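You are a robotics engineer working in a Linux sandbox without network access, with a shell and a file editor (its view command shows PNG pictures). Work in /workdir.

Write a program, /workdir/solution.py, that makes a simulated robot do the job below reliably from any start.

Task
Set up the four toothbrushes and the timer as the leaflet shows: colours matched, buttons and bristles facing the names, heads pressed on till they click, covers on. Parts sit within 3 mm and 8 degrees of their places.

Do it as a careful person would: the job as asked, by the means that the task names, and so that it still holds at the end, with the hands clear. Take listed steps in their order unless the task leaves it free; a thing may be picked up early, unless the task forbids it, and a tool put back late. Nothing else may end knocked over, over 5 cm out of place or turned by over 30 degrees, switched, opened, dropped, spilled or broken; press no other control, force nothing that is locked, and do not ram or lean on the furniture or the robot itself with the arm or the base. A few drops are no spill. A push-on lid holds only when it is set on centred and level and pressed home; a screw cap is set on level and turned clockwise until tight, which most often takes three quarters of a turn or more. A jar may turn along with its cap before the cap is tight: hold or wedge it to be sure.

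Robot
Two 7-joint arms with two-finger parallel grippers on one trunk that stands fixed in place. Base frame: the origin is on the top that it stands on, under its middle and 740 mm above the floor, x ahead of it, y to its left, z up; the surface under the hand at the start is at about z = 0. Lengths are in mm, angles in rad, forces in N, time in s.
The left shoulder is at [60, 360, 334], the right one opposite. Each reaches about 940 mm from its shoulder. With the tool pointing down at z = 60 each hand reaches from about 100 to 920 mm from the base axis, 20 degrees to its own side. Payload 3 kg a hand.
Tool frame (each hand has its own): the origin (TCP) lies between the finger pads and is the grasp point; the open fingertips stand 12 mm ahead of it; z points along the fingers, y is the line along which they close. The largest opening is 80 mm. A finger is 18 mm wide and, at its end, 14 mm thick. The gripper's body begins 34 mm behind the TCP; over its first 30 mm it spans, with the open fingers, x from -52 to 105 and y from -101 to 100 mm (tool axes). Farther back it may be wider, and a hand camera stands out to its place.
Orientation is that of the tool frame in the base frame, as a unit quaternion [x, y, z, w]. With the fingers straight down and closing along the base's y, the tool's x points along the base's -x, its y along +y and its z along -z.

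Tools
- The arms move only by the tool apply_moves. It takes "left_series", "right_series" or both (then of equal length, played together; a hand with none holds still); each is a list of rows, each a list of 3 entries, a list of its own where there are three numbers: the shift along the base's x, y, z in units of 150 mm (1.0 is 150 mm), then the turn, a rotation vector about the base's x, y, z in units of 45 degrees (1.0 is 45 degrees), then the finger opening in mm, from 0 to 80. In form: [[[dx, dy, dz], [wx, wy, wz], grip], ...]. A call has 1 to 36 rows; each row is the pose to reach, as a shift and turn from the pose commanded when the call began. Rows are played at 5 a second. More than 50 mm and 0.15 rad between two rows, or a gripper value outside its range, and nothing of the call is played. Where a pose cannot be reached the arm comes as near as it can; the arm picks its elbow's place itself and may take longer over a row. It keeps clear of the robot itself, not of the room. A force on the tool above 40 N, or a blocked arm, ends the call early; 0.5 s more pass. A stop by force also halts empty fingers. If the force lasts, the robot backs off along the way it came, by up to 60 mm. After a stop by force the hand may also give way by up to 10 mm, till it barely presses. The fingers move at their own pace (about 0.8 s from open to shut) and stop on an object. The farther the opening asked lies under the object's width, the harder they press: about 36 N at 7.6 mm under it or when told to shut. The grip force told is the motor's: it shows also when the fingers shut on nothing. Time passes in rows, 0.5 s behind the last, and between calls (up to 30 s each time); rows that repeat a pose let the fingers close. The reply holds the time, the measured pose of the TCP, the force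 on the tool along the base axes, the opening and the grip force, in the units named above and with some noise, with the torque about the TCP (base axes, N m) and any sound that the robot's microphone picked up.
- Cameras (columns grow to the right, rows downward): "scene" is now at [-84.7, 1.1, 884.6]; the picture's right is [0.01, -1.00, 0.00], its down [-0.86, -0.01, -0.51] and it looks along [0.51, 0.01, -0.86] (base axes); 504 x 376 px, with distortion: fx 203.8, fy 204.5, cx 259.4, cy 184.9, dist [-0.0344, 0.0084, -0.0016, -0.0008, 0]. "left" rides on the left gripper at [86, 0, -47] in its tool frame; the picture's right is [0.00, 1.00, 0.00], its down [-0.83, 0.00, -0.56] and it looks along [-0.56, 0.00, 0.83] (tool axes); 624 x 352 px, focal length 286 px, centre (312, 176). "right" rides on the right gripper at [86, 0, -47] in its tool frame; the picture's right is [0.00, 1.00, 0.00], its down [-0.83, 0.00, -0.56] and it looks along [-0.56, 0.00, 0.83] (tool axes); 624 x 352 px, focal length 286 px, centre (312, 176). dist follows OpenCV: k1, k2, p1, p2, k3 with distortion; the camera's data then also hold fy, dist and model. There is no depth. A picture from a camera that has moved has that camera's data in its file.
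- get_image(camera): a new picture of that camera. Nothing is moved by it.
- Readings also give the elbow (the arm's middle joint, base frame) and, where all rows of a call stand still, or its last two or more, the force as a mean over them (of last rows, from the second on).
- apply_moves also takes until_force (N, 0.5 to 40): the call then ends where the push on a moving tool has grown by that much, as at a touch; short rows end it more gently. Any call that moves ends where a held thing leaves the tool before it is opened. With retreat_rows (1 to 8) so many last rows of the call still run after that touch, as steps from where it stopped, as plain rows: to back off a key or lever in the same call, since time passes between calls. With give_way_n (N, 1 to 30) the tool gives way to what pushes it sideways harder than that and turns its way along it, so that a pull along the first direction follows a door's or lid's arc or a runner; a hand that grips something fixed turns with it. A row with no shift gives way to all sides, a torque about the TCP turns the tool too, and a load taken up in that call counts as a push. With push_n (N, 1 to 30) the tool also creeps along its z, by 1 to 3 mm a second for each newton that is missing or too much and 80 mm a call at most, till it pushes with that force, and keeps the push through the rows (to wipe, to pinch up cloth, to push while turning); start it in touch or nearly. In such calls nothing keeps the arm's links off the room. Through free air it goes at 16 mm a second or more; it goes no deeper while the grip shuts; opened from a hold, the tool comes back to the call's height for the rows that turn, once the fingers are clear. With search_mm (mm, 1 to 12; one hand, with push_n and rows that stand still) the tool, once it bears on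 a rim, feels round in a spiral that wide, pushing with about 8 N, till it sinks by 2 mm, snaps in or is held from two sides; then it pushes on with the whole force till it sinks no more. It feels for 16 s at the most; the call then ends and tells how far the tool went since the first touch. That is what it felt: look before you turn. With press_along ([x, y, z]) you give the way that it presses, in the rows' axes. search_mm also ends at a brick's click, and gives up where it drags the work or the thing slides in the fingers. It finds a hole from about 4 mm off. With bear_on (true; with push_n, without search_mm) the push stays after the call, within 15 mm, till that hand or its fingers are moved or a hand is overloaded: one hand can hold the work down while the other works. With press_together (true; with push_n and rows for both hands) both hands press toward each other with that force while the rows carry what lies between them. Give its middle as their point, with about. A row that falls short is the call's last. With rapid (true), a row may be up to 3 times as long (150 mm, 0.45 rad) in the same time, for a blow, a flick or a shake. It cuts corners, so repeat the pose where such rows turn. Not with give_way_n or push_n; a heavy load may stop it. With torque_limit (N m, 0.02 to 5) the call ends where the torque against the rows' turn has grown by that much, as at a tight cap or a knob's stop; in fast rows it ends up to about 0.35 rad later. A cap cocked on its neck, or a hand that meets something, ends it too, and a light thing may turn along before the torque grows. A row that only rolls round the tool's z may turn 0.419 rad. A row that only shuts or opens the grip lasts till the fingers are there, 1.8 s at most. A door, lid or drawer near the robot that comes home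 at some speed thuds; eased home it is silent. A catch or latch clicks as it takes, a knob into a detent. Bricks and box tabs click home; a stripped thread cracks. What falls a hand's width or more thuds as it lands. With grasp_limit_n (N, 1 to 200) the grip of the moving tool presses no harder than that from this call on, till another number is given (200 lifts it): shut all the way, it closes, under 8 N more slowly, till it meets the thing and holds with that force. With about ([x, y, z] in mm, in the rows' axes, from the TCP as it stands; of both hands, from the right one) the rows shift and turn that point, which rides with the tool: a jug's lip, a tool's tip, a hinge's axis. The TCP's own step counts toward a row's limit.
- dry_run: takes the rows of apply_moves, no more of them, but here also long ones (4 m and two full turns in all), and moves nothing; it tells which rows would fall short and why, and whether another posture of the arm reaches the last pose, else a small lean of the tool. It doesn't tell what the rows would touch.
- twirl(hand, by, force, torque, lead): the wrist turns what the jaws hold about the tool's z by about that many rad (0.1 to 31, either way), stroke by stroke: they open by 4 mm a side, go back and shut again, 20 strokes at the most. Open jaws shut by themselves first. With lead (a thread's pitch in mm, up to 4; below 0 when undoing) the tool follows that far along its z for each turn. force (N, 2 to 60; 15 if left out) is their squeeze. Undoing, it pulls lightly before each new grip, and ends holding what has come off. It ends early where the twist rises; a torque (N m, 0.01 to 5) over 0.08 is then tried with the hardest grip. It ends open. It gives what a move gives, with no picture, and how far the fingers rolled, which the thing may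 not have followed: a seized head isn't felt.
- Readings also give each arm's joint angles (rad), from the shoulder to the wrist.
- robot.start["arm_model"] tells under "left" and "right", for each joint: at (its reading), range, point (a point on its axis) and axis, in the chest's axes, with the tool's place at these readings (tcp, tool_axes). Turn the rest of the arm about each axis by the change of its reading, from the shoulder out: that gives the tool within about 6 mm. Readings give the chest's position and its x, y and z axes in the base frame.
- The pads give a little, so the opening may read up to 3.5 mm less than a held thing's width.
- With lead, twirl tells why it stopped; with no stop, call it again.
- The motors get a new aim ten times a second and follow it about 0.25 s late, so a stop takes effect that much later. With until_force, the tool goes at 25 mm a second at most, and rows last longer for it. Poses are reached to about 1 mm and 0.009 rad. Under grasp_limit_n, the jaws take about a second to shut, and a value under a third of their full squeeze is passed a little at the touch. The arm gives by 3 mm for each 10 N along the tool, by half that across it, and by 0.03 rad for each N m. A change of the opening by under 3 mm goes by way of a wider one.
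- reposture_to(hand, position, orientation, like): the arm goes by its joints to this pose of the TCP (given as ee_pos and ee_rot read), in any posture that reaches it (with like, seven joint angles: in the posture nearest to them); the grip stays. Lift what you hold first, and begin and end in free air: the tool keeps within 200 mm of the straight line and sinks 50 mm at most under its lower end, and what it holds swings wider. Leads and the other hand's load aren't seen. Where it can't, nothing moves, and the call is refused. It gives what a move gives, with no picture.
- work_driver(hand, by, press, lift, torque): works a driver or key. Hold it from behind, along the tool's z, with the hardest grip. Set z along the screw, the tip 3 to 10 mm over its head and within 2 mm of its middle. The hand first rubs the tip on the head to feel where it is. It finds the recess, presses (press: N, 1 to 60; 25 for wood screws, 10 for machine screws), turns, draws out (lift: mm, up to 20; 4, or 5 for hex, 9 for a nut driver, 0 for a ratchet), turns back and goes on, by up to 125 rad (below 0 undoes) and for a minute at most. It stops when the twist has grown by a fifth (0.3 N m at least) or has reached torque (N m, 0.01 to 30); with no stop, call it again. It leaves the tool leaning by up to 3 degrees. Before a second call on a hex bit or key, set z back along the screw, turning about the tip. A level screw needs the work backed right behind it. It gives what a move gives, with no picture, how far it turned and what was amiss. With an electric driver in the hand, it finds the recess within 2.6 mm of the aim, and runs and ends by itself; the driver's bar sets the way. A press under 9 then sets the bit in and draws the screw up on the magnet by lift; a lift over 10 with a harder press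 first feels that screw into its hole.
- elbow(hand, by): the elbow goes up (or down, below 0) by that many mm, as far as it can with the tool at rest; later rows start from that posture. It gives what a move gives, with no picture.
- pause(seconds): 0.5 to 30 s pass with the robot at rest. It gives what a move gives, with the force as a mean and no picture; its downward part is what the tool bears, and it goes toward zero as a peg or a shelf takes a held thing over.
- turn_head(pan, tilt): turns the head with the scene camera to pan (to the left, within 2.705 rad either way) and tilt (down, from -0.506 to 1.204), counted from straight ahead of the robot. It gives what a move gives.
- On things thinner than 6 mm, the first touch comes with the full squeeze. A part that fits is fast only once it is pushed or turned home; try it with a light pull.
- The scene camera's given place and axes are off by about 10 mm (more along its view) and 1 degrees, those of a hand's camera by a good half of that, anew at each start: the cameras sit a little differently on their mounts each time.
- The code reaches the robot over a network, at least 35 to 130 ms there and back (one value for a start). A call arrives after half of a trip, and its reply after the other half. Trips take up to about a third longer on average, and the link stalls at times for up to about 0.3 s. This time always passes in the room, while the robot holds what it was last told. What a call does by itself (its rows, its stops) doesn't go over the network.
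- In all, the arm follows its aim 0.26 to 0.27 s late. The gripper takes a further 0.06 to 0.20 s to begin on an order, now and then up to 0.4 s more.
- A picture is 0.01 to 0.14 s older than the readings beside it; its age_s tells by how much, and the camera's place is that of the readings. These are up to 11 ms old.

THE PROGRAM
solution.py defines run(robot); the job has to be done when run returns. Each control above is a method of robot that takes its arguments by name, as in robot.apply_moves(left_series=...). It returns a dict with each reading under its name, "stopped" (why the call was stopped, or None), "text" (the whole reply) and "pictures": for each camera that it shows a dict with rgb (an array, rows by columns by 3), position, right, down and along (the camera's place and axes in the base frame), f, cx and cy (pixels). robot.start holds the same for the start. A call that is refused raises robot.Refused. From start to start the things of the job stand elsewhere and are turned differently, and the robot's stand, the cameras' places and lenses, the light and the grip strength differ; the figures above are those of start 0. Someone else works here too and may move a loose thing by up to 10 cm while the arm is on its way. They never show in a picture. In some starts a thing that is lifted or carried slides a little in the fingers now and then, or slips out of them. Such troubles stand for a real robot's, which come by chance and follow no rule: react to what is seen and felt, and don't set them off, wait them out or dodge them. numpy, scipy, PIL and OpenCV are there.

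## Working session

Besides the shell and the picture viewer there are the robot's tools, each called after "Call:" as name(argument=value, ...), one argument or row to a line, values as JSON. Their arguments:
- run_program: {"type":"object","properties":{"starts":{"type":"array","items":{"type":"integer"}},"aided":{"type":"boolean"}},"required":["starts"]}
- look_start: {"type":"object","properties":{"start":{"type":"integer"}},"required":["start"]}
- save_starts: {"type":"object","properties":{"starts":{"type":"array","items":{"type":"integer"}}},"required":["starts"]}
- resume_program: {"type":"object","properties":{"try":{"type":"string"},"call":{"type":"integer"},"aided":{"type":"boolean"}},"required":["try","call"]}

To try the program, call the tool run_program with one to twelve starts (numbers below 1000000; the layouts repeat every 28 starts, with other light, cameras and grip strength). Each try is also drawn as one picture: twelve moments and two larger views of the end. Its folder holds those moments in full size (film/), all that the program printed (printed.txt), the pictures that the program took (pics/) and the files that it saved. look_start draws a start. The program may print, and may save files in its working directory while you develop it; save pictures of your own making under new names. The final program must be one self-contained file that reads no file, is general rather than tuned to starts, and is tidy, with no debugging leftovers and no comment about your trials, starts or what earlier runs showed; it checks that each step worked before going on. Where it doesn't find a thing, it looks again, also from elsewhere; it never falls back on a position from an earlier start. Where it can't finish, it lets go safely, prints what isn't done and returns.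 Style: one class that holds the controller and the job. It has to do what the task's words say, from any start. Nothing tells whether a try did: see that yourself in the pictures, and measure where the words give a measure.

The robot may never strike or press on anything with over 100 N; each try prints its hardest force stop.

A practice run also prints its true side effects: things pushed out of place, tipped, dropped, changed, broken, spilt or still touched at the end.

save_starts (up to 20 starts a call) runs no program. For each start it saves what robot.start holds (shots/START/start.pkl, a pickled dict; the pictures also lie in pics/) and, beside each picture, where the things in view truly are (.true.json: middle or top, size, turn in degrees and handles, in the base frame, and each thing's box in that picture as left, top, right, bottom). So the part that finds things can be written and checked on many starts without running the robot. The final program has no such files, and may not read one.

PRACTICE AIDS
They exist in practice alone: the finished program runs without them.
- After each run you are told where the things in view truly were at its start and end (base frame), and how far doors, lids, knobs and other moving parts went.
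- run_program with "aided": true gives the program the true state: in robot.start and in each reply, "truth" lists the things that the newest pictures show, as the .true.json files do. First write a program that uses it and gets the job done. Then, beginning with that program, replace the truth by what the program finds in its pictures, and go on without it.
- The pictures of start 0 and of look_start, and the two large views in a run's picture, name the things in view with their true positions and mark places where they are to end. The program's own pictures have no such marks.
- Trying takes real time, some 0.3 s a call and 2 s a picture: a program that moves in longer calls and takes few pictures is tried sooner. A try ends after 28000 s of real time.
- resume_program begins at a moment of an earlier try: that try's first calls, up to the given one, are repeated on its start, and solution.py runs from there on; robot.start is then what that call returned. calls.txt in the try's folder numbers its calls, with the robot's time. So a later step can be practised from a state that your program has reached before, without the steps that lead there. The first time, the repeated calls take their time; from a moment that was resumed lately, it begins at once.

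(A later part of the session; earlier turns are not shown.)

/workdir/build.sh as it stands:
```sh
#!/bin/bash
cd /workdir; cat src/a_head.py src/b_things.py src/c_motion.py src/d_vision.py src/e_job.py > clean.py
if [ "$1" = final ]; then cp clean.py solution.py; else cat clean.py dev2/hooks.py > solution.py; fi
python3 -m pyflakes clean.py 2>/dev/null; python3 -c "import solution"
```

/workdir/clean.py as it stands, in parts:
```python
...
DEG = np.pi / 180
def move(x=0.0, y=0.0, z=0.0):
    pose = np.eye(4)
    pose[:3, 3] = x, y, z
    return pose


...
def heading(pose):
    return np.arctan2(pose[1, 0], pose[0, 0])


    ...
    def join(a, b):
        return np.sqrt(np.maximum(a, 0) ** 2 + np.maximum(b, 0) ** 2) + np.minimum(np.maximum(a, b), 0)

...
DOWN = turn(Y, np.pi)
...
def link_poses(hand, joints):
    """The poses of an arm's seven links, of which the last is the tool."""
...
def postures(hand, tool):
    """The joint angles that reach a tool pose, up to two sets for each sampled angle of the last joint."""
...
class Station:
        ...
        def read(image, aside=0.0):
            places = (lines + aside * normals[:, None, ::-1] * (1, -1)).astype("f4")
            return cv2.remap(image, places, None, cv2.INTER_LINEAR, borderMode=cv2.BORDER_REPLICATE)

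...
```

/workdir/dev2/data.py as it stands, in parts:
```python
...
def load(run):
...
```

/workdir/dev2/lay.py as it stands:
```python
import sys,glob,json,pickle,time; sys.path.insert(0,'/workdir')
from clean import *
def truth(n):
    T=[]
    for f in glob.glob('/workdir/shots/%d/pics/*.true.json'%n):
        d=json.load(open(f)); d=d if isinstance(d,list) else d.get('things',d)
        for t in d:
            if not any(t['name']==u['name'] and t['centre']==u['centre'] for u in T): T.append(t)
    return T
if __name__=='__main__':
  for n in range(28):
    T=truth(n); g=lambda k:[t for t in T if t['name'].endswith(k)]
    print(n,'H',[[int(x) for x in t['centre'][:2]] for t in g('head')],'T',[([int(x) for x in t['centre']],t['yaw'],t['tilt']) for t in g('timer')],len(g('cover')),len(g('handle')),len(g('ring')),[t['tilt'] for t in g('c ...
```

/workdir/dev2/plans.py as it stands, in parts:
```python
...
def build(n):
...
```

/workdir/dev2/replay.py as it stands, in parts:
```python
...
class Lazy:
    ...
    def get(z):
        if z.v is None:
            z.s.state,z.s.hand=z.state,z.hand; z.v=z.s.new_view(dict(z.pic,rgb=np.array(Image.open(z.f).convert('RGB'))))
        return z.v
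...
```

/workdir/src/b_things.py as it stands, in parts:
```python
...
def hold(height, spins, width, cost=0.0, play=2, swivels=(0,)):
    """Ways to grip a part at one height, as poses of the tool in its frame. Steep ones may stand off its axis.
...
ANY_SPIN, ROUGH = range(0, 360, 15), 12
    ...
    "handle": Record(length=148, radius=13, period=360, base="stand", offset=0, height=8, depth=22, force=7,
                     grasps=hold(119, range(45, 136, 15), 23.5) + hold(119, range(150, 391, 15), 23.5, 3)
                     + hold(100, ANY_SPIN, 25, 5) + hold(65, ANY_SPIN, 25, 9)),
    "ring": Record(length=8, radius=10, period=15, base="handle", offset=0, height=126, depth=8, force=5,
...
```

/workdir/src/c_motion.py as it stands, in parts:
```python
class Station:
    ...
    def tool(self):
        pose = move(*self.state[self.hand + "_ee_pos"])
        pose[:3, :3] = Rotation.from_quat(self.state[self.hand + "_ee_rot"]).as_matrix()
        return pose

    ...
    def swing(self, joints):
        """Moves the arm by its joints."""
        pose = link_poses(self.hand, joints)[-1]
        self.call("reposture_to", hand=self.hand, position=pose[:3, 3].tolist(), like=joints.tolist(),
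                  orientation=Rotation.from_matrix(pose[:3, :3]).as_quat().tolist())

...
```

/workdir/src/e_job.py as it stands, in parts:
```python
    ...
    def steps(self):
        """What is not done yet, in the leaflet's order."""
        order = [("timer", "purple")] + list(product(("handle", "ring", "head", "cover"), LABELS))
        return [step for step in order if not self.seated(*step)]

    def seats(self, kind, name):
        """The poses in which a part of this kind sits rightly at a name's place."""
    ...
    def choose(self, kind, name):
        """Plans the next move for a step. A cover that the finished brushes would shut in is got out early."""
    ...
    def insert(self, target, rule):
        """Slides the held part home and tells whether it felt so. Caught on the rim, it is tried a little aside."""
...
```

```bash
cd /workdir; python3 - <<'E'
import glob,re
for f in sorted(glob.glob('runs/02[135]*/log.txt')):
    out=[]; k=None
    for l in open(f):
        w=l.split()
        if w and w[0]=='plan': k=w[-2]
        if w[2:3]==['hold']:
            m=re.search(r'fit \[(.*?)\] used (\S+) (\S+) open (\S+)',l); v=[float(x) for x in m[1].split()]
            if abs(v[2])>1.6: out.append('%s z%.1f o%s s%s'%(k[:4],v[2],m[4],w[4][1:]))
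        if w[1:2]==['slip']: out.append(k+' SLIP')
    print(f[5:19],'; '.join(out))
E
grep -h "plan.*handle" runs/025*/log.txt | sed 's/.*\[\(.*\)\].*/\1/' | awk '{print $3}' | sort | uniq -c; for r in 3025 3038; do grep -B4 -A3 "slip " runs/025_start$r/log.txt | cut -c1-150; done
```

```text
021_start119/l 
021_start148/l hand z-3.7 o22.6 s.58
021_start177/l 
021_start206/l head z-1.7 o11.3 s.52; head z-2.0 o11.2 s.54
021_start235/l hand z-2.6 o23.2 s.64; head z-2.7 o11.4 s.55
021_start30/lo hand z-3.4 o21.4 s.59; cove z-5.0 o16.4 s.56
021_start42/lo 
021_start57/lo 
021_start60/lo 
021_start89/lo 
023_start1014/ head z-2.8 o11.9 s.48; cove z1.7 o19.6 s.49
023_start1019/ head z-3.6 o11.8 s.62
023_start1021/ cove z-6.8 o19.4 s.67
023_start1023/ 
023_start1025/ hand z-2.0 o21.4 s.55; hand z-3.9 o21.4 s.70
023_start1029/ hand z-4.2 o22.6 s.61; hand z-2.9 o22.7 s.58; head z1.7 o11.4 s.57; head z-2.4 o11.4 s.59; cove z1.8 o19.5 s.59; cover SLIP
023_start1031/ head z-2.4 o11.6 s.50; head z-2.2 o11.6 s.49; head z-3.8 o11.2 s.49
023_start1033/ 
023_start1034/ hand z-2.6 o22.4 s.62; cove z2.0 o19.3 s.59
023_start1035/ 
025_start3024/ 
025_start3025/ handle SLIP; head z-6.0 o11.1 s.50
025_start3027/ hand z-1.8 o22.7 s.59; head z-4.1 o11.4 s.62; head z-4.4 o11.3 s.39; head z-2.4 o11.3 s.59; head z-4.4 o11.1 s.43
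025_start3029/ head z-1.9 o11.1 s.48; head z1.7 o11.1 s.45
025_start3033/ hand z-4.0 o21.4 s.49; hand z-4.2 o21.2 s.66
025_start3038/ handle SLIP
025_start3039/ 
025_start3042/ cove z-1.7 o16.3 s.33
025_start3043/ head z1.8 o11.5 s.39
025_start3044/ 
     42 119.0
  plan ('left', 'pink', np.float64(4.9), '[0.0 0.0 119.0 -7.9 13.6 59.6]') handle 9.9s
  #259 p50 refine handle:pink T sup 0.70 [353.3 321.1 4.0 0.0 0.0 -88.8] moved 0.1 
  #263 p51 refine handle:pink T sup 0.73 [353.2 321.2 4.0 0.0 0.0 -87.2] moved 0.1 
  #273 apply_moves stopped stopped in row 7 (left hand): the held thing left the tool; the commanded pose is now the  heard None z [352.9, 321.7, 199.
  #273 slip 0] | chest axes: [[1.0, 0.0, 0.0], [0.0, 1.0, 0.0], [0.0, 0.0, 1.0]] | head pan, tilt: [-0.23, 1.171] | stopped in row 7 (left hand): the 
!! advance a part slipped out of the fingers
  #320 p66 refine handle:pink T sup 0.05 [204.0 -14.1 6.3 0.0 0.0 36.1] moved 2.3 
  #320 p66 refine handle:pink T sup 0.71 [352.9 321.9 4.0 0.0 0.0 -86.2] moved 3.2 
  plan ('left', 'pink', np.float64(4.5), '[0.0 0.0 119.0 -5.9 14.2 44.7]') handle 4.7s
  #163 p33 refine handle:pink T sup 0.72 [398.4 381.0 4.0 0.0 0.0 -83.7] moved 0.4 
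  #167 p34 refine handle:pink T sup 0.67 [398.7 381.0 4.0 0.0 0.0 -83.8] moved 0.2 
  #177 apply_moves stopped stopped in row 8 (left hand): the held thing left the tool; the commanded pose is now the  heard None z [399.2, 380.2, 202.
  #177 slip ] | chest axes: [[1.0, 0.0, 0.0], [0.0, 1.0, 0.0], [0.0, 0.0, 1.0]] | head pan, tilt: [-0.066, 1.138] | stopped in row 8 (left hand): the 
!! advance a part slipped out of the fingers
  #225 p49 refine handle:pink T sup 0.07 [330.6 33.2 9.1 0.0 0.0 -69.1] moved 2.4 
  #225 p49 refine handle:pink T sup 0.71 [397.1 381.2 4.0 0.0 0.0 -82.0] moved 3.9 
```

```bash
cd /workdir; python3 - <<'E'
import pickle,numpy as np,glob
np.set_printoptions(suppress=True,precision=1,linewidth=200)
for f in sorted(glob.glob('runs/02[135]*/rec.pkl')):
    rec=pickle.load(open(f,'rb'))[1]; prev=None; seqs=[]; cur=None
    for i,(n,k,r) in enumerate(rec):
        if 'left_opening' not in r: continue
        o=r['left_opening']; z=r['left_ee_pos'][2]
        if cur is None and n=='pause' and 20.5<o<25 and 118<z<126: cur=[]; t0=r['t']
        if cur is not None:
            if o>26 or o<10: seqs.append(cur+([(n[:2],r['t']-t0,z,o)] if o<10 else [])); cur=None
            else: cur.append((n[:2],r['t']-t0,z,o))
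    for s in seqs:
        O=[x[3] for x in s]
        if max(O)-min(O)>.65: print(f[5:18],' '.join('%s%.0fs:z%.0f:%.1f'%x for j,x in enumerate(s) if j==0 or abs(x[3]-s[j-1][3])>.25 or j==len(s)-1))
    print('   ',f[5:18],[s[0][3] for s in seqs],[round(r['left_grip_force']) for n,k,r in rec if n=='pause' and 20.5<r['left_opening']<25][:1])
E
```

```text
    021_start119/ [23.0, 22.6, 22.8, 23.2] [29]
021_start148/ pa0s:z123:23.5 re7s:z339:22.6 ap24s:z130:22.5
    021_start148/ [22.9, 23.4, 23.2, 23.5] [25]
021_start177/ pa0s:z118:22.2 ap11s:z74:11.6 ap39s:z204:22.5 ap122s:z70:11.8 ap150s:z204:22.9 re362s:z130:22.9
    021_start177/ [23.0, 23.2, 22.6, 23.1, 22.2] [22]
    021_start206/ [22.8, 22.8, 22.7, 22.9] [43]
021_start235/ pa0s:z123:23.2 ap4s:z233:11.1 re78s:z230:11.1
021_start235/ pa0s:z120:21.9 ap8s:z74:11.4 ap31s:z204:22.6 re264s:z134:22.6
    021_start235/ [23.2, 23.4, 22.8, 23.0, 23.5, 21.9] [29]
021_start30/r pa0s:z123:22.6 re6s:z307:21.4 ap22s:z131:21.4
021_start30/r pa0s:z119:22.4 ap6s:z74:11.3 ap31s:z204:22.2 ap112s:z70:11.7 ap142s:z204:22.5 re347s:z141:22.5
    021_start30/r [23.1, 22.9, 23.0, 22.6, 22.4] [40]
    021_start42/r [22.7, 23.0, 22.9, 23.1] [41]
    021_start57/r [23.0, 23.0, 22.6, 23.1] [33]
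021_start60/r pa0s:z119:22.6 ap10s:z74:11.4 ap36s:z203:22.5 re276s:z134:22.5
    021_start60/r [22.4, 23.1, 23.5, 22.6, 22.6] [35]
021_start89/r pa0s:z119:22.4 ap10s:z74:11.4 ap35s:z204:22.6 ap67s:z74:11.4 ap92s:z204:22.5 ap121s:z74:11.6 ap146s:z204:22.5 ap173s:z74:11.3 ap200s:z204:22.6 re318s:z135:22.6
    021_start89/r [23.1, 22.6, 22.4] [45]
    023_start1014 [23.4, 23.2, 23.0, 23.2] [25]
023_start1019 pa0s:z119:22.4 ap11s:z74:11.8 ap37s:z204:22.7 re321s:z320:22.7
    023_start1019 [23.1, 23.5, 23.2, 23.7, 22.4] [21]
    023_start1021 [22.9, 22.8, 22.7, 22.7] [39]
    023_start1023 [23.5, 23.3, 23.3, 23.4] [21]
023_start1025 pa0s:z122:22.8 ap2s:z233:22.4 re4s:z248:21.4 ap22s:z133:21.4
    023_start1025 [22.7, 22.6, 22.6, 22.8] [44]
023_start1029 pa0s:z123:23.6 re3s:z300:22.6 ap22s:z130:22.6
023_start1029 pa0s:z118:22.6 ap8s:z75:11.9 ap35s:z204:22.8 ap61s:z74:11.5 ap88s:z204:22.6 re396s:z320:22.6
    023_start1029 [23.6, 23.5, 22.9, 22.9, 22.6] [24]
    023_start1031 [23.1, 23.1, 22.8, 22.6] [40]
    023_start1033 [23.2, 23.0, 23.2, 23.3] [23]
023_start1034 pa0s:z123:23.3 re4s:z300:22.4 ap26s:z130:22.3
    023_start1034 [22.7, 23.3, 22.8, 22.7] [43]
    023_start1035 [22.9, 22.9, 23.1, 23.1] [29]
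    025_start3024 [22.6, 22.7, 22.9, 23.0] [31]
025_start3025 pa0s:z124:23.0 ap2s:z199:0.2
    025_start3025 [22.8, 23.0, 23.3, 22.7, 22.9] [38]
025_start3027 pa0s:z119:22.6 ap8s:z75:11.4 ap38s:z210:22.4 re214s:z134:22.4
    025_start3027 [22.8, 22.9, 23.1, 22.4, 22.6] [43]
025_start3029 pa0s:z118:22.7 ap7s:z74:11.5 ap33s:z204:22.5 ap62s:z74:11.3 ap89s:z204:22.5 ap119s:z74:11.2 ap146s:z204:22.4 ap178s:z74:11.7 ap208s:z204:22.4 re386s:z133:22.4
    025_start3029 [23.3, 22.6, 22.8, 22.5, 22.7] [38]
025_start3033 pa0s:z123:22.9 re4s:z350:21.4 ap22s:z133:21.4
025_start3033 pa0s:z124:22.5 re36s:z317:21.2 ap55s:z133:21.1
025_start3033 pa0s:z119:22.9 ap27s:z75:11.3 ap60s:z205:22.6 re366s:z130:22.6
    025_start3033 [22.9, 23.0, 22.7, 22.5, 22.9] [44]
025_start3038 pa0s:z123:22.6 ap2s:z202:0.0
    025_start3038 [23.1, 22.6, 22.8, 22.9, 23.3] [37]
    025_start3039 [22.9, 23.2, 23.0, 22.9] [29]
    025_start3042 [23.1, 23.3, 22.9, 22.7] [24]
    025_start3043 [23.3, 23.2, 23.2, 23.2] [33]
    025_start3044 [23.0, 22.9, 23.0, 22.7] [25]
```

```bash
cd /workdir; python3 - <<'E'
p='src/b_things.py'; s=open(p).read()
s=s.replace('''grasps=hold(119, range(45, 136, 15), 23.5) + hold(119, range(150, 391, 15), 23.5, 3)
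                     + hold(100, ANY_SPIN, 25, 5) + hold(65, ANY_SPIN, 25, 9)),''','''grasps=hold(115, range(45, 136, 15), 24) + hold(115, range(150, 391, 15), 24, 3)
                     + hold(119, ANY_SPIN, 23.5, 6) + hold(100, ANY_SPIN, 25, 5) + hold(65, ANY_SPIN, 25, 9)),''')
open(p,'w').write(s)
E
./build.sh; cat > dev2/pl4.py <<'E'
from plans import *
for n in map(int,sys.argv[1:]):
    s=build(n); t0=time.time(); out=[]
    s.parts[0].pose,s.parts[0].seat=s.seats('timer','purple')[0],'purple'
    for kind,name in s.steps()[:4]:
        plan=s.choose(kind,name); part=plan.part; s.hand=plan.hand; part.pose,part.seat=plan.target,plan.name
        g=plan.grasp.pose; out.append('%s%.0f z%.0f t%.0f s%.0f%s'%(plan.hand[0],plan.cost,g[2,3],np.degrees(np.arccos(-g[2,2])),heading(g@DOWN)/DEG,'' if plan.name else '>'))
    print(n,' | '.join(out),'%.0fs'%(time.time()-t0),flush=True)
E
cd dev2; export OMP_NUM_THREADS=1 OPENBLAS_NUM_THREADS=1; (timeout 560 python3 pl4.py 0 2 4 6 8 10 12 14 16 18 20 22 24 26 > /tmp/p0.txt 2>&1 & timeout 560 python3 pl4.py 1 3 5 7 9 11 13 15 17 19 21 23 25 27 > /tmp/p1.txt 2>&1; wait); cat /tmp/p0.txt /tmp/p1.txt
```

```text
0 l12 z119 t15 s-30 | l12 z119 t15 s-150 | l6 z115 t30 s45 | l6 z115 t30 s45 24s
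2 l7 z115 t30 s90 | l7 z115 t30 s90 | l6 z115 t30 s120 | l12 z115 t30 s15 20s
4 r8 z115 t30 s90 | r10 z115 t30 s90 | r8 z115 t30 s90 | r9 z115 t30 s120 22s
6 l6 z115 t30 s90 | l6 z115 t30 s90 | l6 z115 t30 s135 | l7 z115 t30 s90 9s
8 l6 z115 t30 s90 | l6 z115 t30 s90 | l6 z115 t30 s75 | l7 z115 t30 s75 7s
10 l11 z119 t15 s-30 | l11 z119 t15 s90 | l8 z115 t30 s135 | l7 z115 t30 s60 24s
12 l12 z119 t15 s-30 | l11 z119 t15 s30 | l6 z115 t30 s60 | l6 z115 t30 s45 14s
14 l7 z115 t30 s90 | l6 z115 t30 s90 | l6 z115 t30 s75 | l6 z115 t30 s75 7s
16 l7 z115 t30 s90 | l7 z115 t30 s90 | l6 z115 t30 s90 | l6 z115 t30 s90 8s
18 l9 z115 t30 s90 | l10 z115 t30 s90 | r9 z115 t30 s75 | r11 z115 t30 s90 28s
20 l9 z24 t15 s90> | l9 z115 t30 s120 | r8 z115 t30 s120 | r9 z115 t30 s90 17s
22 l6 z115 t30 s90 | l8 z115 t30 s90 | l5 z115 t30 s120 | l12 z115 t30 s-30 16s
24 l6 z115 t30 s90 | l6 z115 t30 s90 | l7 z115 t30 s60 | l7 z115 t30 s90 13s
26 l13 z119 t15 s-135 | l12 z115 t30 s90 | l9 z115 t30 s45 | l6 z115 t30 s45 17s
1 l13 z31 t15 s180> | l7 z115 t30 s105 | l7 z115 t30 s75 | l7 z115 t30 s90 11s
3 l11 z119 t15 s-30 | l8 z115 t30 s90 | l7 z115 t30 s135 | r9 z115 t30 s135 23s
5 l5 z24 t15 s180> | l11 z119 t15 s135 | l9 z115 t30 s-0 | l13 z115 t30 s30 23s
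7 l7 z115 t30 s90 | l7 z115 t30 s90 | l6 z115 t30 s135 | l6 z115 t30 s90 8s
9 l7 z115 t30 s90 | l7 z115 t30 s90 | l7 z115 t30 s135 | l12 z115 t30 s-15 20s
11 l6 z115 t30 s90 | l6 z115 t30 s90 | l5 z115 t30 s135 | l6 z115 t30 s90 3s
13 l8 z115 t30 s90 | l8 z115 t30 s90 | l7 z115 t30 s135 | r11 z115 t30 s90 22s
15 l6 z115 t30 s90 | l6 z115 t30 s90 | l7 z115 t30 s135 | l7 z115 t30 s90 10s
17 l8 z115 t30 s90 | l10 z115 t30 s-15 | l7 z115 t30 s135 | l10 z115 t30 s-15 20s
19 l6 z115 t30 s90 | l6 z115 t30 s90 | l7 z115 t30 s120 | l11 z119 t15 s-45 19s
21 l7 z115 t30 s90 | l6 z115 t30 s90 | l6 z115 t30 s90 | l7 z115 t30 s60 7s
23 l6 z115 t30 s90 | l6 z115 t30 s90 | l6 z115 t30 s135 | l6 z115 t30 s90 6s
25 l7 z115 t30 s90 | l7 z115 t30 s90 | l6 z115 t30 s60 | l6 z115 t30 s90 13s
27 l6 z115 t30 s90 | l7 z115 t30 s90 | l7 z115 t30 s135 | l7 z115 t30 s75 13s
```

```bash
cd /workdir; sed -i 's/hold(115, range(45, 136, 15), 24) + hold(115, range(150, 391, 15), 24, 3)/hold(113, range(45, 136, 15), 24.5) + hold(113, range(150, 391, 15), 24.5, 3)/' src/b_things.py; ./build.sh; cd dev2; export OMP_NUM_THREADS=1 OPENBLAS_NUM_THREADS=1; (timeout 560 python3 pl4.py 0 2 4 10 12 18 26 > /tmp/p0.txt 2>&1 & timeout 560 python3 pl4.py 1 3 5 13 17 19 > /tmp/p1.txt 2>&1; wait); cat /tmp/p0.txt /tmp/p1.txt
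```

```text
0 l12 z119 t15 s-30 | l12 z119 t15 s-150 | l7 z113 t30 s45 | l6 z113 t30 s45 23s
2 l8 z113 t30 s90 | l8 z113 t30 s90 | l7 z113 t30 s120 | l13 z119 t30 s15 29s
4 r9 z113 t30 s90 | l11 z113 t30 s15 | r8 z113 t30 s135 | r9 z113 t30 s120 29s
10 l11 z119 t15 s-30 | l11 z119 t15 s90 | l8 z113 t30 s135 | l7 z113 t30 s60 29s
12 l12 z119 t15 s-30 | l11 z119 t15 s30 | l7 z113 t30 s45 | l6 z113 t30 s45 22s
18 l10 z113 t30 s90 | l11 z113 t30 s90 | r9 z113 t30 s60 | r12 z113 t30 s90 33s
26 l13 z119 t15 s-135 | l12 z119 t15 s90 | l9 z113 t30 s45 | l7 z113 t30 s45 19s
1 l13 z31 t15 s180> | l8 z113 t30 s105 | l7 z113 t30 s75 | l8 z113 t30 s90 16s
3 l11 z119 t15 s-30 | l9 z113 t30 s90 | l7 z113 t30 s135 | r9 z113 t30 s135 31s
5 l5 z24 t15 s180> | l11 z119 t15 s135 | r9 z113 t30 s135 | r14 z113 t30 s165 29s
13 l9 z113 t30 s90 | l10 z113 t30 s90 | l7 z113 t30 s135 | l12 z119 t0 s30 33s
17 l8 z113 t30 s90 | l10 z113 t30 s-15 | l8 z113 t30 s135 | r12 z113 t30 s105 29s
19 l7 z113 t30 s90 | l8 z113 t30 s90 | l7 z113 t30 s120 | l11 z119 t15 s-45 22s
```

Call:
run_program(
  starts=[3043,3037,3041,3028,3026],
)

```text
start 3043: the program ran to its end; ended at 1166 s after 888 calls; force stops 0; side effects: none; picture: runs/026_start3043/film.png
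truly, at the start (base frame, mm): stone toothbrush stand middle [189.0, -60.0, 15.0], turned -118.0 degrees; blue toothbrush handle middle [409.0, 211.0, 78.0], turned -89.0 degrees; blue marker ring middle [318.0, 266.0, 14.0], turned -89.0 degrees; bristle cover middle [320.0, -542.0, 15.0], turned 3.0 degrees; pink toothbrush handle middle [407.0, 323.0, 78.0], turned -89.0 degrees; bristle cover middle [456.0, -167.0, 15.0], turned -18.0 degrees; green toothbrush handle middle [410.0, 155.0, 78.0], turned -89.0 degrees; green marker ring middle [317.0, 322.0, 14.0], turned -89.0 degrees; bristle cover middle [427.0, -438.0, 19.0], turned -70.0 degrees; orange toothbrush handle middle [408.0, 267.0, 78.0], turned -89.0 degrees; orange marker ring middle [319.0, 210.0, 14.0], turned -89.0 degrees; bristle cover middle [401.0, -57.0, 15.0], turned -90.0 degrees; sand timer middle [306.0, -285.0, 51.0], turned 160.0 degrees; brush head middle [355.0, -301.0, 44.0], turned -90.0 degrees; brush head middle [355.0, -357.0, 44.0], turned -90.0 degrees; brush head middle [355.0, -413.0, 44.0], turned -90.0 degrees
truly, at the end (base frame, mm): stone toothbrush stand middle [189.0, -60.0, 15.0], turned -118.0 degrees; blue toothbrush handle middle [251.0, 34.0, 82.0], turned -118.0 degrees; blue marker ring middle [251.0, 34.0, 130.0], turned -73.0 degrees; bristle cover middle [169.0, -112.0, 201.0], turned 62.0 degrees; pink toothbrush handle middle [224.0, -15.0, 82.0], turned -118.0 degrees; pink marker ring middle [224.0, -16.0, 130.0], turned -119.0 degrees; bristle cover middle [222.0, -13.0, 201.0], turned 62.0 degrees; green toothbrush handle middle [172.0, -114.0, 82.0], turned -118.0 degrees; green marker ring middle [171.0, -114.0, 130.0], turned 62.0 degrees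; bristle cover middle [248.0, 36.0, 201.0], turned 62.0 degrees; orange toothbrush handle middle [145.0, -163.0, 82.0], turned -118.0 degrees; orange marker ring middle [145.0, -163.0, 130.0], turned -59.0 degrees; bristle cover middle [142.0, -162.0, 201.0], turned -118.0 degrees; sand timer middle [197.0, -65.0, 55.0], turned 162.0 degrees; brush head middle [249.0, 35.0, 174.0], turned -118.0 degrees; brush head middle [170.0, -113.0, 174.0], turned -118.0 degrees
Trouble: the arm cannot bring the ring to its place
real 1504

start 3037: the program ran to its end; ended at 1266 s after 967 calls; force stops 0; side effects: none; picture: runs/026_start3037/film.png
truly, at the start (base frame, mm): stone toothbrush stand middle [236.0, -114.0, 15.0], turned -163.0 degrees; blue toothbrush handle middle [404.0, 227.0, 78.0], turned -82.0 degrees; bristle cover middle [441.0, -207.0, 15.0], turned 103.0 degrees; pink toothbrush handle middle [390.0, 338.0, 78.0], turned -82.0 degrees; bristle cover middle [222.0, -355.0, 15.0], turned 104.0 degrees; green toothbrush handle middle [412.0, 172.0, 78.0], turned -82.0 degrees; bristle cover middle [390.0, -394.0, 19.0], turned 95.0 degrees; orange toothbrush handle middle [397.0, 283.0, 78.0], turned -82.0 degrees; bristle cover middle [507.0, -382.0, 15.0], turned 153.0 degrees; sand timer middle [298.0, -551.0, 47.0], turned 70.0 degrees; brush head middle [355.0, -301.0, 44.0], turned -90.0 degrees; brush head middle [355.0, -357.0, 44.0], turned -90.0 degrees; brush head middle [355.0, -413.0, 44.0], turned -90.0 degrees; brush head middle [355.0, -469.0, 44.0], turned -90.0 degrees; toothbrush leaflet middle [610.0, -45.0, 133.0], turned -85.0 degrees; cotton bud box middle [685.0, -515.0, 20.0], turned -96.0 degrees
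truly, at the end (base frame, mm): stone toothbrush stand middle [236.0, -114.0, 15.0], turned -163.0 degrees; blue toothbrush handle middle [346.0, -92.0, 82.0], turned -164.0 degrees; blue marker ring middle [345.0, -91.0, 130.0], turned -103.0 degrees; bristle cover middle [291.0, -104.0, 201.0], turned -164.0 degrees; pink toothbrush handle middle [293.0, -107.0, 82.0], turned -163.0 degrees; pink marker ring middle [293.0, -107.0, 130.0], turned -103.0 degrees; bristle cover middle [131.0, -152.0, 201.0], turned -163.0 degrees; green toothbrush handle middle [185.0, -140.0, 82.0], turned -163.0 degrees; green marker ring middle [185.0, -140.0, 130.0], turned -14.0 degrees; bristle cover middle [184.0, -137.0, 201.0], turned -164.0 degrees; orange toothbrush handle middle [132.0, -155.0, 82.0], turned -163.0 degrees; orange marker ring middle [131.0, -155.0, 130.0], turned -13.0 degrees; bristle cover middle [345.0, -88.0, 201.0], turned -163.0 degrees; sand timer middle [239.0, -124.0, 55.0], turned 161.0 degrees; brush head middle [345.0, -90.0, 174.0], turned -163.0 degrees; brush head middle [184.0, -138.0, 174.0], turned -164.0 degrees
truly, parts that move: baby oil bottle flip lid turns from 0 (shut) to 150 (open) degrees: -0 at the start, -0 to -0 on the way, -0 at the end
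real 1591

start 3041: the program ran to its end; ended at 1225 s after 922 calls; force stops 0; side effects: none; picture: runs/026_start3041/film.png
truly, at the start (base frame, mm): stone toothbrush stand middle [217.0, 24.0, 15.0], turned 113.0 degrees; blue toothbrush handle middle [399.0, 304.0, 78.0], turned -92.0 degrees; blue marker ring middle [311.0, 363.0, 14.0], turned -92.0 degrees; bristle cover middle [376.0, -456.0, 15.0], turned -84.0 degrees; pink toothbrush handle middle [403.0, 416.0, 78.0], turned -92.0 degrees; pink marker ring middle [307.0, 251.0, 14.0], turned -92.0 degrees; bristle cover middle [208.0, -308.0, 15.0], turned 117.0 degrees; green toothbrush handle middle [397.0, 248.0, 78.0], turned -92.0 degrees; green marker ring middle [314.0, 419.0, 14.0], turned -92.0 degrees; bristle cover middle [441.0, -83.0, 15.0], turned 136.0 degrees; orange toothbrush handle middle [401.0, 360.0, 78.0], turned -92.0 degrees; orange marker ring middle [309.0, 307.0, 14.0], turned -92.0 degrees; bristle cover middle [438.0, -355.0, 19.0], turned 8.0 degrees; sand timer middle [500.0, -304.0, 47.0], turned 75.0 degrees; brush head middle [355.0, -201.0, 44.0], turned -90.0 degrees; brush head middle [355.0, -257.0, 44.0], turned -90.0 degrees
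truly, at the end (base frame, mm): stone toothbrush stand middle [217.0, 24.0, 15.0], turned 113.0 degrees; blue toothbrush handle middle [253.0, -83.0, 82.0], turned 112.0 degrees; blue marker ring middle [253.0, -82.0, 130.0], turned 8.0 degrees; bristle cover middle [257.0, -81.0, 201.0], turned -66.0 degrees; pink toothbrush handle middle [231.0, -31.0, 82.0], turned 111.0 degrees; pink marker ring middle [230.0, -31.0, 130.0], turned -142.0 degrees; bristle cover middle [167.0, 124.0, 201.0], turned 113.0 degrees; green toothbrush handle middle [185.0, 72.0, 82.0], turned 113.0 degrees; green marker ring middle [186.0, 71.0, 130.0], turned -171.0 degrees; bristle cover middle [234.0, -30.0, 201.0], turned -67.0 degrees; orange toothbrush handle middle [163.0, 122.0, 82.0], turned 114.0 degrees; orange marker ring middle [163.0, 122.0, 130.0], turned -127.0 degrees; bristle cover middle [189.0, 73.0, 201.0], turned 113.0 degrees; sand timer middle [208.0, 19.0, 55.0], turned 143.0 degrees; brush head middle [255.0, -82.0, 174.0], turned 113.0 degrees; brush head middle [233.0, -30.0, 174.0], turned 114.0 degrees
Trouble: the arm cannot bring the head to its place
real 1590

start 3028: the program ran to its end; ended at 1252 s after 922 calls; force stops 0; side effects: none; picture: runs/026_start3028/film.png
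truly, at the start (base frame, mm): stone toothbrush stand middle [208.0, -64.0, 15.0], turned 129.0 degrees; blue toothbrush handle middle [398.0, 207.0, 78.0], turned -96.0 degrees; bristle cover middle [393.0, -65.0, 15.0], turned -54.0 degrees; pink toothbrush handle middle [410.0, 318.0, 78.0], turned -96.0 degrees; bristle cover middle [431.0, -336.0, 19.0], turned 89.0 degrees; green toothbrush handle middle [393.0, 151.0, 78.0], turned -96.0 degrees; orange toothbrush handle middle [404.0, 263.0, 78.0], turned -96.0 degrees; bristle cover middle [414.0, -423.0, 19.0], turned 155.0 degrees; sand timer middle [293.0, -606.0, 47.0], turned 18.0 degrees; brush head middle [351.0, -313.0, 44.0], turned -87.0 degrees; brush head middle [354.0, -369.0, 44.0], turned -87.0 degrees; brush head middle [357.0, -425.0, 44.0], turned -87.0 degrees; brush head middle [359.0, -481.0, 44.0], turned -87.0 degrees; toothbrush leaflet middle [621.0, -109.0, 133.0], turned -87.0 degrees; brush head tray middle [355.0, -397.0, 10.0], turned -87.0 degrees; cotton bud box middle [685.0, -515.0, 20.0], turned -96.0 degrees
truly, at the end (base frame, mm): stone toothbrush stand middle [208.0, -64.0, 15.0], turned 129.0 degrees; blue toothbrush handle middle [271.0, -157.0, 82.0], turned 128.0 degrees; blue marker ring middle [271.0, -157.0, 130.0], turned 38.0 degrees; bristle cover middle [238.0, -112.0, 201.0], turned -51.0 degrees; pink toothbrush handle middle [235.0, -113.0, 82.0], turned 125.0 degrees; pink marker ring middle [235.0, -113.0, 130.0], turned 82.0 degrees; bristle cover middle [273.0, -155.0, 201.0], turned 128.0 degrees; green toothbrush handle middle [165.0, -26.0, 82.0], turned 127.0 degrees; green marker ring middle [165.0, -27.0, 130.0], turned -172.0 degrees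; bristle cover middle [134.0, 20.0, 201.0], turned -52.0 degrees; orange toothbrush handle middle [131.0, 17.0, 82.0], turned 129.0 degrees; orange marker ring middle [131.0, 17.0, 130.0], turned -125.0 degrees; bristle cover middle [168.0, -24.0, 201.0], turned 129.0 degrees; sand timer middle [200.0, -70.0, 55.0], turned 28.0 degrees; brush head middle [272.0, -156.0, 174.0], turned 128.0 degrees; brush head middle [132.0, 19.0, 174.0], turned 129.0 degrees
truly, parts that move: baby oil bottle flip lid turns from 0 (shut) to 150 (open) degrees: -0 at the start, -0 to -0 on the way, -0 at the end
Trouble: the arm cannot bring the timer to its place
real 1582

start 3026: the program ran to its end; ended at 1214 s after 904 calls; force stops 0; side effects: none; picture: runs/026_start3026/film.png
truly, at the start (base frame, mm): stone toothbrush stand middle [221.0, -44.0, 15.0], turned 164.0 degrees; blue toothbrush handle middle [406.0, 214.0, 78.0], turned -95.0 degrees; blue marker ring middle [321.0, 278.0, 14.0], turned -95.0 degrees; bristle cover middle [258.0, -250.0, 15.0], turned 62.0 degrees; pink toothbrush handle middle [415.0, 326.0, 78.0], turned -95.0 degrees; green toothbrush handle middle [401.0, 159.0, 78.0], turned -95.0 degrees; green marker ring middle [326.0, 334.0, 14.0], turned -95.0 degrees; bristle cover middle [427.0, -140.0, 15.0], turned 45.0 degrees; orange toothbrush handle middle [410.0, 270.0, 78.0], turned -95.0 degrees; bristle cover middle [410.0, -428.0, 19.0], turned 70.0 degrees; sand timer middle [492.0, -515.0, 47.0], turned 118.0 degrees; brush head middle [355.0, -301.0, 44.0], turned -90.0 degrees; brush head middle [355.0, -357.0, 44.0], turned -90.0 degrees; brush head middle [355.0, -413.0, 44.0], turned -90.0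 degrees; brush head middle [355.0, -469.0, 44.0], turned -90.0 degrees; toothbrush leaflet middle [614.0, -28.0, 133.0], turned -88.0 degrees
truly, at the end (base frame, mm): stone toothbrush stand middle [221.0, -44.0, 15.0], turned 164.0 degrees; blue toothbrush handle middle [326.0, -84.0, 82.0], turned 164.0 degrees; blue marker ring middle [326.0, -84.0, 130.0], turned 59.0 degrees; bristle cover middle [165.0, -35.0, 201.0], turned -16.0 degrees; pink toothbrush handle middle [272.0, -69.0, 82.0], turned 165.0 degrees; pink marker ring middle [272.0, -69.0, 130.0], turned 89.0 degrees; bristle cover middle [111.0, -19.0, 201.0], turned 164.0 degrees; green toothbrush handle middle [164.0, -38.0, 82.0], turned 163.0 degrees; green marker ring middle [164.0, -38.0, 130.0], turned -167.0 degrees; bristle cover middle [273.0, -66.0, 201.0], turned -16.0 degrees; orange toothbrush handle middle [110.0, -23.0, 82.0], turned 162.0 degrees; orange marker ring middle [110.0, -23.0, 130.0], turned -31.0 degrees; bristle cover middle [326.0, -81.0, 201.0], turned 164.0 degrees; sand timer middle [219.0, -54.0, 55.0], turned -153.0 degrees; brush head middle [165.0, -36.0, 174.0], turned 164.0 degrees; brush head middle [111.0, -21.0, 174.0], turned 164.0 degrees
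real 1466
```

```bash
cd /workdir; for r in 3043 3041 3028; do grep -B7 -A4 "cannot bring" runs/026_start$r/log.txt | cut -c1-190; echo; done; grep -A9 "STEP handle" runs/026_start3028/log.txt | grep -v "aim\|apply" | cut -c1-150; grep -A5 "STEP ring blue" runs/026_start3028/log.txt | head -6 | cut -c1-150
```

```text
  #310 p57 refine handle:pink T sup 0.65 [225.1 -15.4 8.0 -0.0 -0.0 -119.1] moved 0.2 
  #310 p57 refine handle:green T sup 0.69 [171.8 -113.6 8.0 -0.0 -0.0 -117.8] moved 0.3 
  #310 p57 refine handle:orange T sup 0.71 [145.1 -162.8 8.0 -0.0 -0.0 -118.5] moved 0.4 
STEP ring blue #310 t=442
  plan ('left', 'blue', np.float64(3.3), '[0.0 0.0 14.0 -9.8 12.8 74.5]') ring 3.5s
  #316 p58 refine ring:blue T sup 0.88 [317.8 265.4 10.0 0.0 0.0 -88.9] moved 0.2 
  #319 p59 refine ring:blue T sup 0.80 [317.6 265.5 10.0 0.0 0.0 -88.9] moved 0.2 
!! advance the arm cannot bring the ring to its place
STEP ring blue #350 t=502
  plan ('left', 'blue', np.float64(1.1), '[-0.0 -0.2 14.3 -10.1 13.0 74.6]') ring 0.3s
  #354 p66 hold sup 0.36 fit [0.3 0.3 -0.1 -0.0 -0.1 -0.0] used 0.0 0.0 open 19.7 
  aim sup 0.64 moved [-0.1 -0.2] [251.4 34.4 126.0 0.0 0.0 -73.3]

  plan ('right', 'orange', np.float64(5.3), '[0.0 0.0 70.0 -11.8 -11.8 -89.4]') head 0.6s
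  #631 p113 refine head:white T sup 0.46 [356.8 -368.6 4.0 -0.0 -0.0 -104.9] moved 0.4 
  #634 p114 refine head:white T sup 0.47 [356.9 -368.7 4.0 -0.0 -0.0 -91.0] moved 0.1 
STEP head orange #634 t=866
  plan ('right', 'orange', np.float64(5.2), '[0.0 0.0 70.0 -11.8 -11.8 -89.4]') head 0.4s
  #639 p115 refine head:white T sup 0.48 [357.0 -369.0 4.0 -0.0 -0.0 -91.8] moved 0.3 
  #642 p116 refine head:white T sup 0.50 [357.1 -369.0 4.0 -0.0 -0.0 -91.0] moved 0.1 
!! advance the arm cannot bring the head to its place
STEP head orange #674 t=928
  plan ('right', None, np.float64(2.3), '[-0.0 0.6 70.3 -11.8 -11.8 -89.1]') head 1.5s
  #679 p123 hold sup 0.55 fit [-0.1 -0.3 -0.4 -0.2 0.1 0.0] used 0.0 0.0 open 11.7 
  aim sup 0.55 moved [-0.1  0.2] [350.0 30.0 0.0 -0.0 -0.0 -120.0]

  #69 p18 refine cover:aqua T sup 0.66 [413.6 -423.0 4.0 0.0 0.0 -23.4] moved 1.4 
  #69 p18 refine cover:aqua T sup 0.35 [394.6 -414.5 22.0 21.9 86.2 -13.6] moved 9.4 
  find cover:aqua True [413.6 -423.0 4.0 0.0 0.0 -23.4] 0.67
STEP timer purple #69 t=110
  plan ('right', 'purple', np.float64(2.8), '[0.0 0.0 86.0 -2.0 14.9 14.9]') timer 5.7s
  #78 p19 refine timer:purple T sup 0.78 [292.5 -605.7 0.0 0.0 0.0 0.0] moved 0.4 
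  #81 p20 refine timer:purple T sup 0.80 [292.3 -605.7 0.0 0.0 0.0 0.0] moved 0.1 
!! advance the arm cannot bring the timer to its place
STEP timer purple #116 t=204
  plan ('right', 'purple', np.float64(1.1), '[-0.3 -0.1 86.5 -2.1 14.9 14.7]') timer 0.3s
  #120 p27 hold sup 0.57 fit [2.2 -0.5 -1.7 -0.5 -1.2 0.0] used 2.8 1.3 open 24.1 
  aim sup 0.88 moved [-0.1 -0.1] [199.8 -70.2 8.0 0.0 0.0 8.6]

STEP handle blue #137 t=230
  plan ('right', 'blue', np.float64(8.7), '[0.0 0.0 113.0 23.5 -23.5 87.8]') handle 3.4s
  #142 p31 refine handle:blue T sup 0.83 [398.1 206.8 4.0 -0.0 -0.0 -95.9] moved 0.3 
  #145 p32 refine handle:blue T sup 0.78 [397.9 206.9 4.0 -0.0 -0.0 -95.8] moved 0.2 
  #169 p34 hold sup 0.76 fit [-1.2 1.8 0.0 1.3 0.6 -0.2] used 2.2 1.5 open 24.2 
  #173 p35 hold sup 0.76 fit [-0.1 -0.2 0.0 0.1 0.1 0.0] used 0.0 0.0 open 24.2 
  insert True calls 6 click False err [0.8 -1.5 0.1 -0.3 -0.3 -0.2]
--
STEP handle pink #186 t=293
  plan ('left', 'pink', np.float64(11.4), '[0.0 0.0 113.0 3.9 -29.8 14.7]') handle 6.2s
  #194 p38 refine handle:pink T sup 0.66 [410.2 318.2 4.0 -0.0 -0.0 -95.9] moved 0.1 
  #198 p39 refine handle:pink T sup 0.64 [410.1 318.2 4.0 -0.0 -0.0 -95.6] moved 0.1 
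  #215 p41 hold sup 0.65 fit [0.6 0.4 1.2 0.2 -0.4 2.5] used 1.5 2.5 open 23.6 
  #219 p42 hold sup 0.55 fit [0.4 0.2 -0.9 0.1 -0.3 0.5] used 0.0 0.5 open 23.6 
  insert True calls 6 click False err [-0.1 -0.7 1.3 -0.1 -0.0 0.0]
--
STEP handle green #232 t=358
  plan ('right', 'green', np.float64(8.3), '[0.0 0.0 113.0 35.2 -14.6 131.2]') handle 11.2s
  #244 p45 refine handle:green T sup 0.70 [392.3 151.1 4.0 -0.0 -0.0 -95.9] moved 0.3 
  #247 p46 refine handle:green T sup 0.68 [392.4 151.2 4.0 -0.0 -0.0 -95.9] moved 0.1 
  #262 p48 hold sup 0.60 fit [-0.9 1.4 -0.3 0.9 0.6 -0.1] used 1.7 1.1 open 23.7 
  #266 p49 hold sup 0.61 fit [0.1 0.0 0.0 0.2 0.0 0.1] used 0.0 0.1 open 23.7 
  insert True calls 6 click False err [-0.5 -0.4 0.1 -0.5 0.2 -0.0]
--
STEP handle orange #279 t=429
  plan ('right', 'orange', np.float64(8.7), '[0.0 0.0 113.0 31.3 -18.1 116.8]') handle 5.2s
  #284 p52 refine handle:orange T sup 0.69 [404.3 262.8 4.0 -0.0 -0.0 -96.1] moved 0.3 
  #288 p53 refine handle:orange T sup 0.70 [404.2 262.7 4.0 -0.0 -0.0 -96.1] moved 0.2 
  #303 p55 hold sup 0.63 fit [0.1 0.1 -0.5 0.3 0.0 -0.1] used 0.0 0.1 open 24.2 
  #307 p56 hold sup 0.62 fit [-0.1 0.3 -0.4 0.5 0.2 0.0] used 0.0 0.0 open 24.2 
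  insert True calls 6 click False err [-0.2 0.0 0.2 0.1 0.2 0.2]
STEP ring blue #320 t=489
  #332 p62 refine handle:blue T sup 0.66 [270.0 -156.8 8.0 0.0 0.0 128.4] moved 0.4 
  #332 p62 refine handle:pink T sup 0.73 [234.8 -113.1 8.0 0.0 0.0 125.2] moved 0.7 
  #332 p62 refine handle:green T sup 0.72 [165.1 -25.5 8.0 0.0 0.0 128.4] moved 0.6 
  #332 p62 refine handle:orange T sup 0.73 [130.5 17.1 8.0 0.0 0.0 128.9] moved 0.3 
STEP ring blue #332 t=510
```

```bash
cd /workdir; python3 - <<'E'
import pickle,sys; sys.path.insert(0,'dev2')
from replay import *
for run,a,b,h,drop in (('3043',326,334,'left',110),('3041',650,658,'right',110),('3028',88,100,'right',110)):
    rec=pickle.load(open('runs/026_start%s/rec.pkl'%run,'rb'))[1]; print(run)
    for i in range(a,b):
        n,k,r=rec[i-1]
        if h+'_ee_pos' in r: print('  ',i,n[:5],r[h+'_ee_pos'],np.array(r[h+'_joint angles']),np.array(k.get('like',[])))
    i=[i for i in range(a,b) if rec[i-1][0]=='apply_moves' and rec[i-2][0]=='reposture_to'][0]-1
    r=rec[i-1][2]; j=np.array(r[h+'_joint angles']); tool=link_poses(h,j)[-1]
    P=postures(h,move(z=-113)@tool); d=norm(P-j,axis=1); print(i,j,len(P),d.min(),P[d.argmin()])
E
```

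```text
3043
   326 apply [318.3, 265.6, 23.5] [0.34 0.21 0.01 2.9  0.09 0.3  0.02] []
   327 apply [317.3, 265.7, 24.3] [0.34 0.2  0.01 2.9  0.09 0.3  0.02] []
   328 apply [317.5, 265.7, 24.3] [0.34 0.2  0.01 2.89 0.09 0.31 0.02] []
   329 apply [317.5, 265.7, 24.3] [0.34 0.2  0.01 2.89 0.09 0.31 0.02] []
   330 pause [317.5, 265.7, 24.3] [0.34 0.2  0.01 2.89 0.09 0.31 0.02] []
   332 apply [317.5, 266.6, 133.9] [ 0.34 -0.27  0.    2.94  0.04  0.74  0.06] []
   333 repos [251.7, 34.5, 249.8] [ 1.17 -0.25 -0.13  2.53 -0.03  1.12  0.05] [ 1.21 -0.26 -0.17  2.53 -0.04  1.12  0.05]Traceback (most recent call last):
  File "<stdin>", line 8, in <module>
IndexError: list index out of range
```

```bash
cd /workdir; python3 - <<'E'
import pickle,sys; sys.path.insert(0,'dev2')
from replay import *
for run,a,b,h,drop in (('3043',333,335,'left',110),('3041',650,660,'right',110),('3028',88,102,'right',110)):
    rec=pickle.load(open('runs/026_start%s/rec.pkl'%run,'rb'))[1]; print(run)
    i=[i for i in range(a,b) if rec[i-1][0]=='reposture_to'][0]
    while rec[i][0]=='reposture_to' and rec[i][1]['position'][2]<330 and i<b and norm(np.subtract(rec[i][1]['position'],rec[i-1][1]['position']))>0 and run!='3043':
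        print('  ',i,rec[i-1][2][h+'_ee_pos']); i+=1
    r=rec[i-1][2]; j=np.array(r[h+'_joint angles']); tool=link_poses(h,j)[-1]
    P=postures(h,move(z=-113)@tool); d=norm(P-j,axis=1); print(i,tool[:3,3],j,len(P),d.min(),P[d.argmin()])
    print(P[d.argsort()[:4]])
E
```

```text
3043
333 [251.89  34.39 250.04] [ 1.17 -0.25 -0.13  2.53 -0.03  1.12  0.05] 47 1.5360787876857718 [ 0.12 -0.    0.92  2.62  0.01  0.79  0.02]
[[ 0.12 -0.    0.92  2.62  0.01  0.79  0.02]
 [ 2.55 -0.03 -1.52  2.62 -0.05  0.79  0.05]
 [ 2.58 -0.07 -1.56  2.62 -0.1   0.79  0.09]
 [ 2.59 -0.11 -1.57  2.61 -0.15  0.8   0.13]]
3041
   655 [358.2, -369.0, 300.1]
   656 [373.1, -120.9, 314.0]
657 [163.59 122.43 314.9 ] [ 2.26 -0.29 -0.81  2.37 -0.56  0.92  1.38] 22 3.11552032598882 [ 0.06 -0.02  1.33  2.49 -0.39  0.54  1.3 ]
[[ 0.06 -0.02  1.33  2.49 -0.39  0.54  1.3 ]
 [-0.08 -0.05  1.47  2.49 -0.34  0.53  1.27]
 [-0.11 -0.08  1.5   2.5  -0.28  0.52  1.23]
 [-0.12 -0.11  1.52  2.5  -0.23  0.51  1.19]]
3028
   95 [294.4, -605.7, 249.7]
   96 [377.6, -467.5, 250.1]
   97 [386.7, -308.7, 250.4]
   98 [199.7, -70.0, 249.9]
99 [200.39 -69.69 204.01] [ 1.09 -0.36  0.1   2.78 -0.13  0.95 -0.46] 20 1.9944349220017479 [ 2.42  0.01 -1.27  2.81 -0.26  0.56 -0.34]
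[[ 2.42  0.01 -1.27  2.81 -0.26  0.56 -0.34]
 [-0.33  0.02  1.46  2.81 -0.31  0.57 -0.3 ]
 [-0.37  0.05  1.49  2.81 -0.37  0.58 -0.26]
 [-0.38  0.08  1.5   2.8  -0.42  0.59 -0.22]]
```

```bash
cd /workdir; python3 - <<'E'
import glob,re,numpy as np
rows=[]
for f in sorted(glob.glob('runs/02[1356]*/log.txt')):
    cur=None; H={}; stand=None
    for l in open(f):
        w=l.split()
        if not w: continue
        if w[0]=='cal': stand=float(l.split('[')[1].split(']')[0].split()[5])
        if w[0]=='STEP': cur=(w[1],w[2]); 
        if w[0]=='plan' and cur[0]=='handle' and w[-2]=='handle': H[cur[1]]=dict(g=re.search(r"\[(.*?)\]",l)[1].split()[2:],c=[],r=[])
        if w[2:3]==['hold'] and cur[0]=='handle' and cur[1] in H: H[cur[1]]['c'].append(float(re.search(r'fit \[(.*?)\]',l)[1].split()[5]))
        if w[2:3]==['refine'] and w[3].startswith('handle') and cur and cur[0]=='ring':
            n=w[3][7:]; y=float(re.search(r'\[(.*?)\]',l)[1].split()[5]); e=(y-stand+180)%360-180
            if n in H: rows.append((f[5:18],n,H[n]['g'],H[n]['c'],round(e,1)))
for r in rows:
    if abs(sum(r[3]))>1.2 or abs(r[4])>1.6: print(*r)
for z in ('119.0','113.0'):
    e=np.array([r[4] for r in rows if r[2][0]==z]); c=np.array([sum(r[3]) for r in rows if r[2][0]==z]); print(z,len(e),e.std(),(e+c).std(),c.std())
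E
```

```text
021_start148/ orange ['119.0', '-7.9', '13.6', '59.6'] [-3.3, -0.8] 0.2
021_start235/ orange ['119.0', '-23.5', '23.5', '87.8'] [6.1, 0.3] 0.0
021_start30/l orange ['119.0', '0.0', '-0.0', '135.0'] [8.5, 0.6] 0.0
021_start42/l pink ['119.0', '-11.8', '11.8', '89.4'] [0.3, -0.1] 1.9
021_start57/l green ['119.0', '-9.8', '12.8', '74.5'] [-0.5, -0.8] 0.6
023_start1014 blue ['119.0', '-17.6', '7.3', '134.1'] [0.9, 0.1] -1.7
023_start1019 green ['119.0', '-35.2', '14.6', '131.2'] [-3.8, 0.0] 1.5
023_start1021 green ['119.0', '-17.6', '7.3', '134.1'] [1.5, 0.0] -1.3
023_start1029 blue ['119.0', '-11.8', '11.8', '89.4'] [3.4, 0.1] -0.8
023_start1034 pink ['119.0', '11.8', '-11.8', '89.4'] [3.4, 0.2] 0.7
025_start3033 blue ['119.0', '15.7', '-9.1', '119.2'] [-1.4, 0.1] 0.3
025_start3033 orange ['119.0', '0.0', '-0.0', '90.0'] [6.2, 0.3] 0.5
026_start3026 green ['113.0', '-31.3', '18.1', '116.8'] [-3.7, 0.5] 0.5
026_start3028 pink ['113.0', '3.9', '-29.8', '14.7'] [2.5, 0.5] -3.4
026_start3037 green ['113.0', '-35.2', '14.6', '131.2'] [-1.8, 0.3] 0.3
026_start3041 pink ['113.0', '-3.9', '-29.8', '-14.7'] [1.0, -0.9] -1.7
026_start3043 green ['113.0', '-31.3', '18.1', '116.8'] [-1.4, 0.1] 0.5
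026_start3043 orange ['119.0', '-5.9', '-14.2', '-44.7'] [0.7, 0.9] -0.2
119.0 123 0.6520436712141813 1.461858703113832 1.4263467092166797
113.0 17 0.9866584057760728 0.8301415229326178 1.2109934724478983
```

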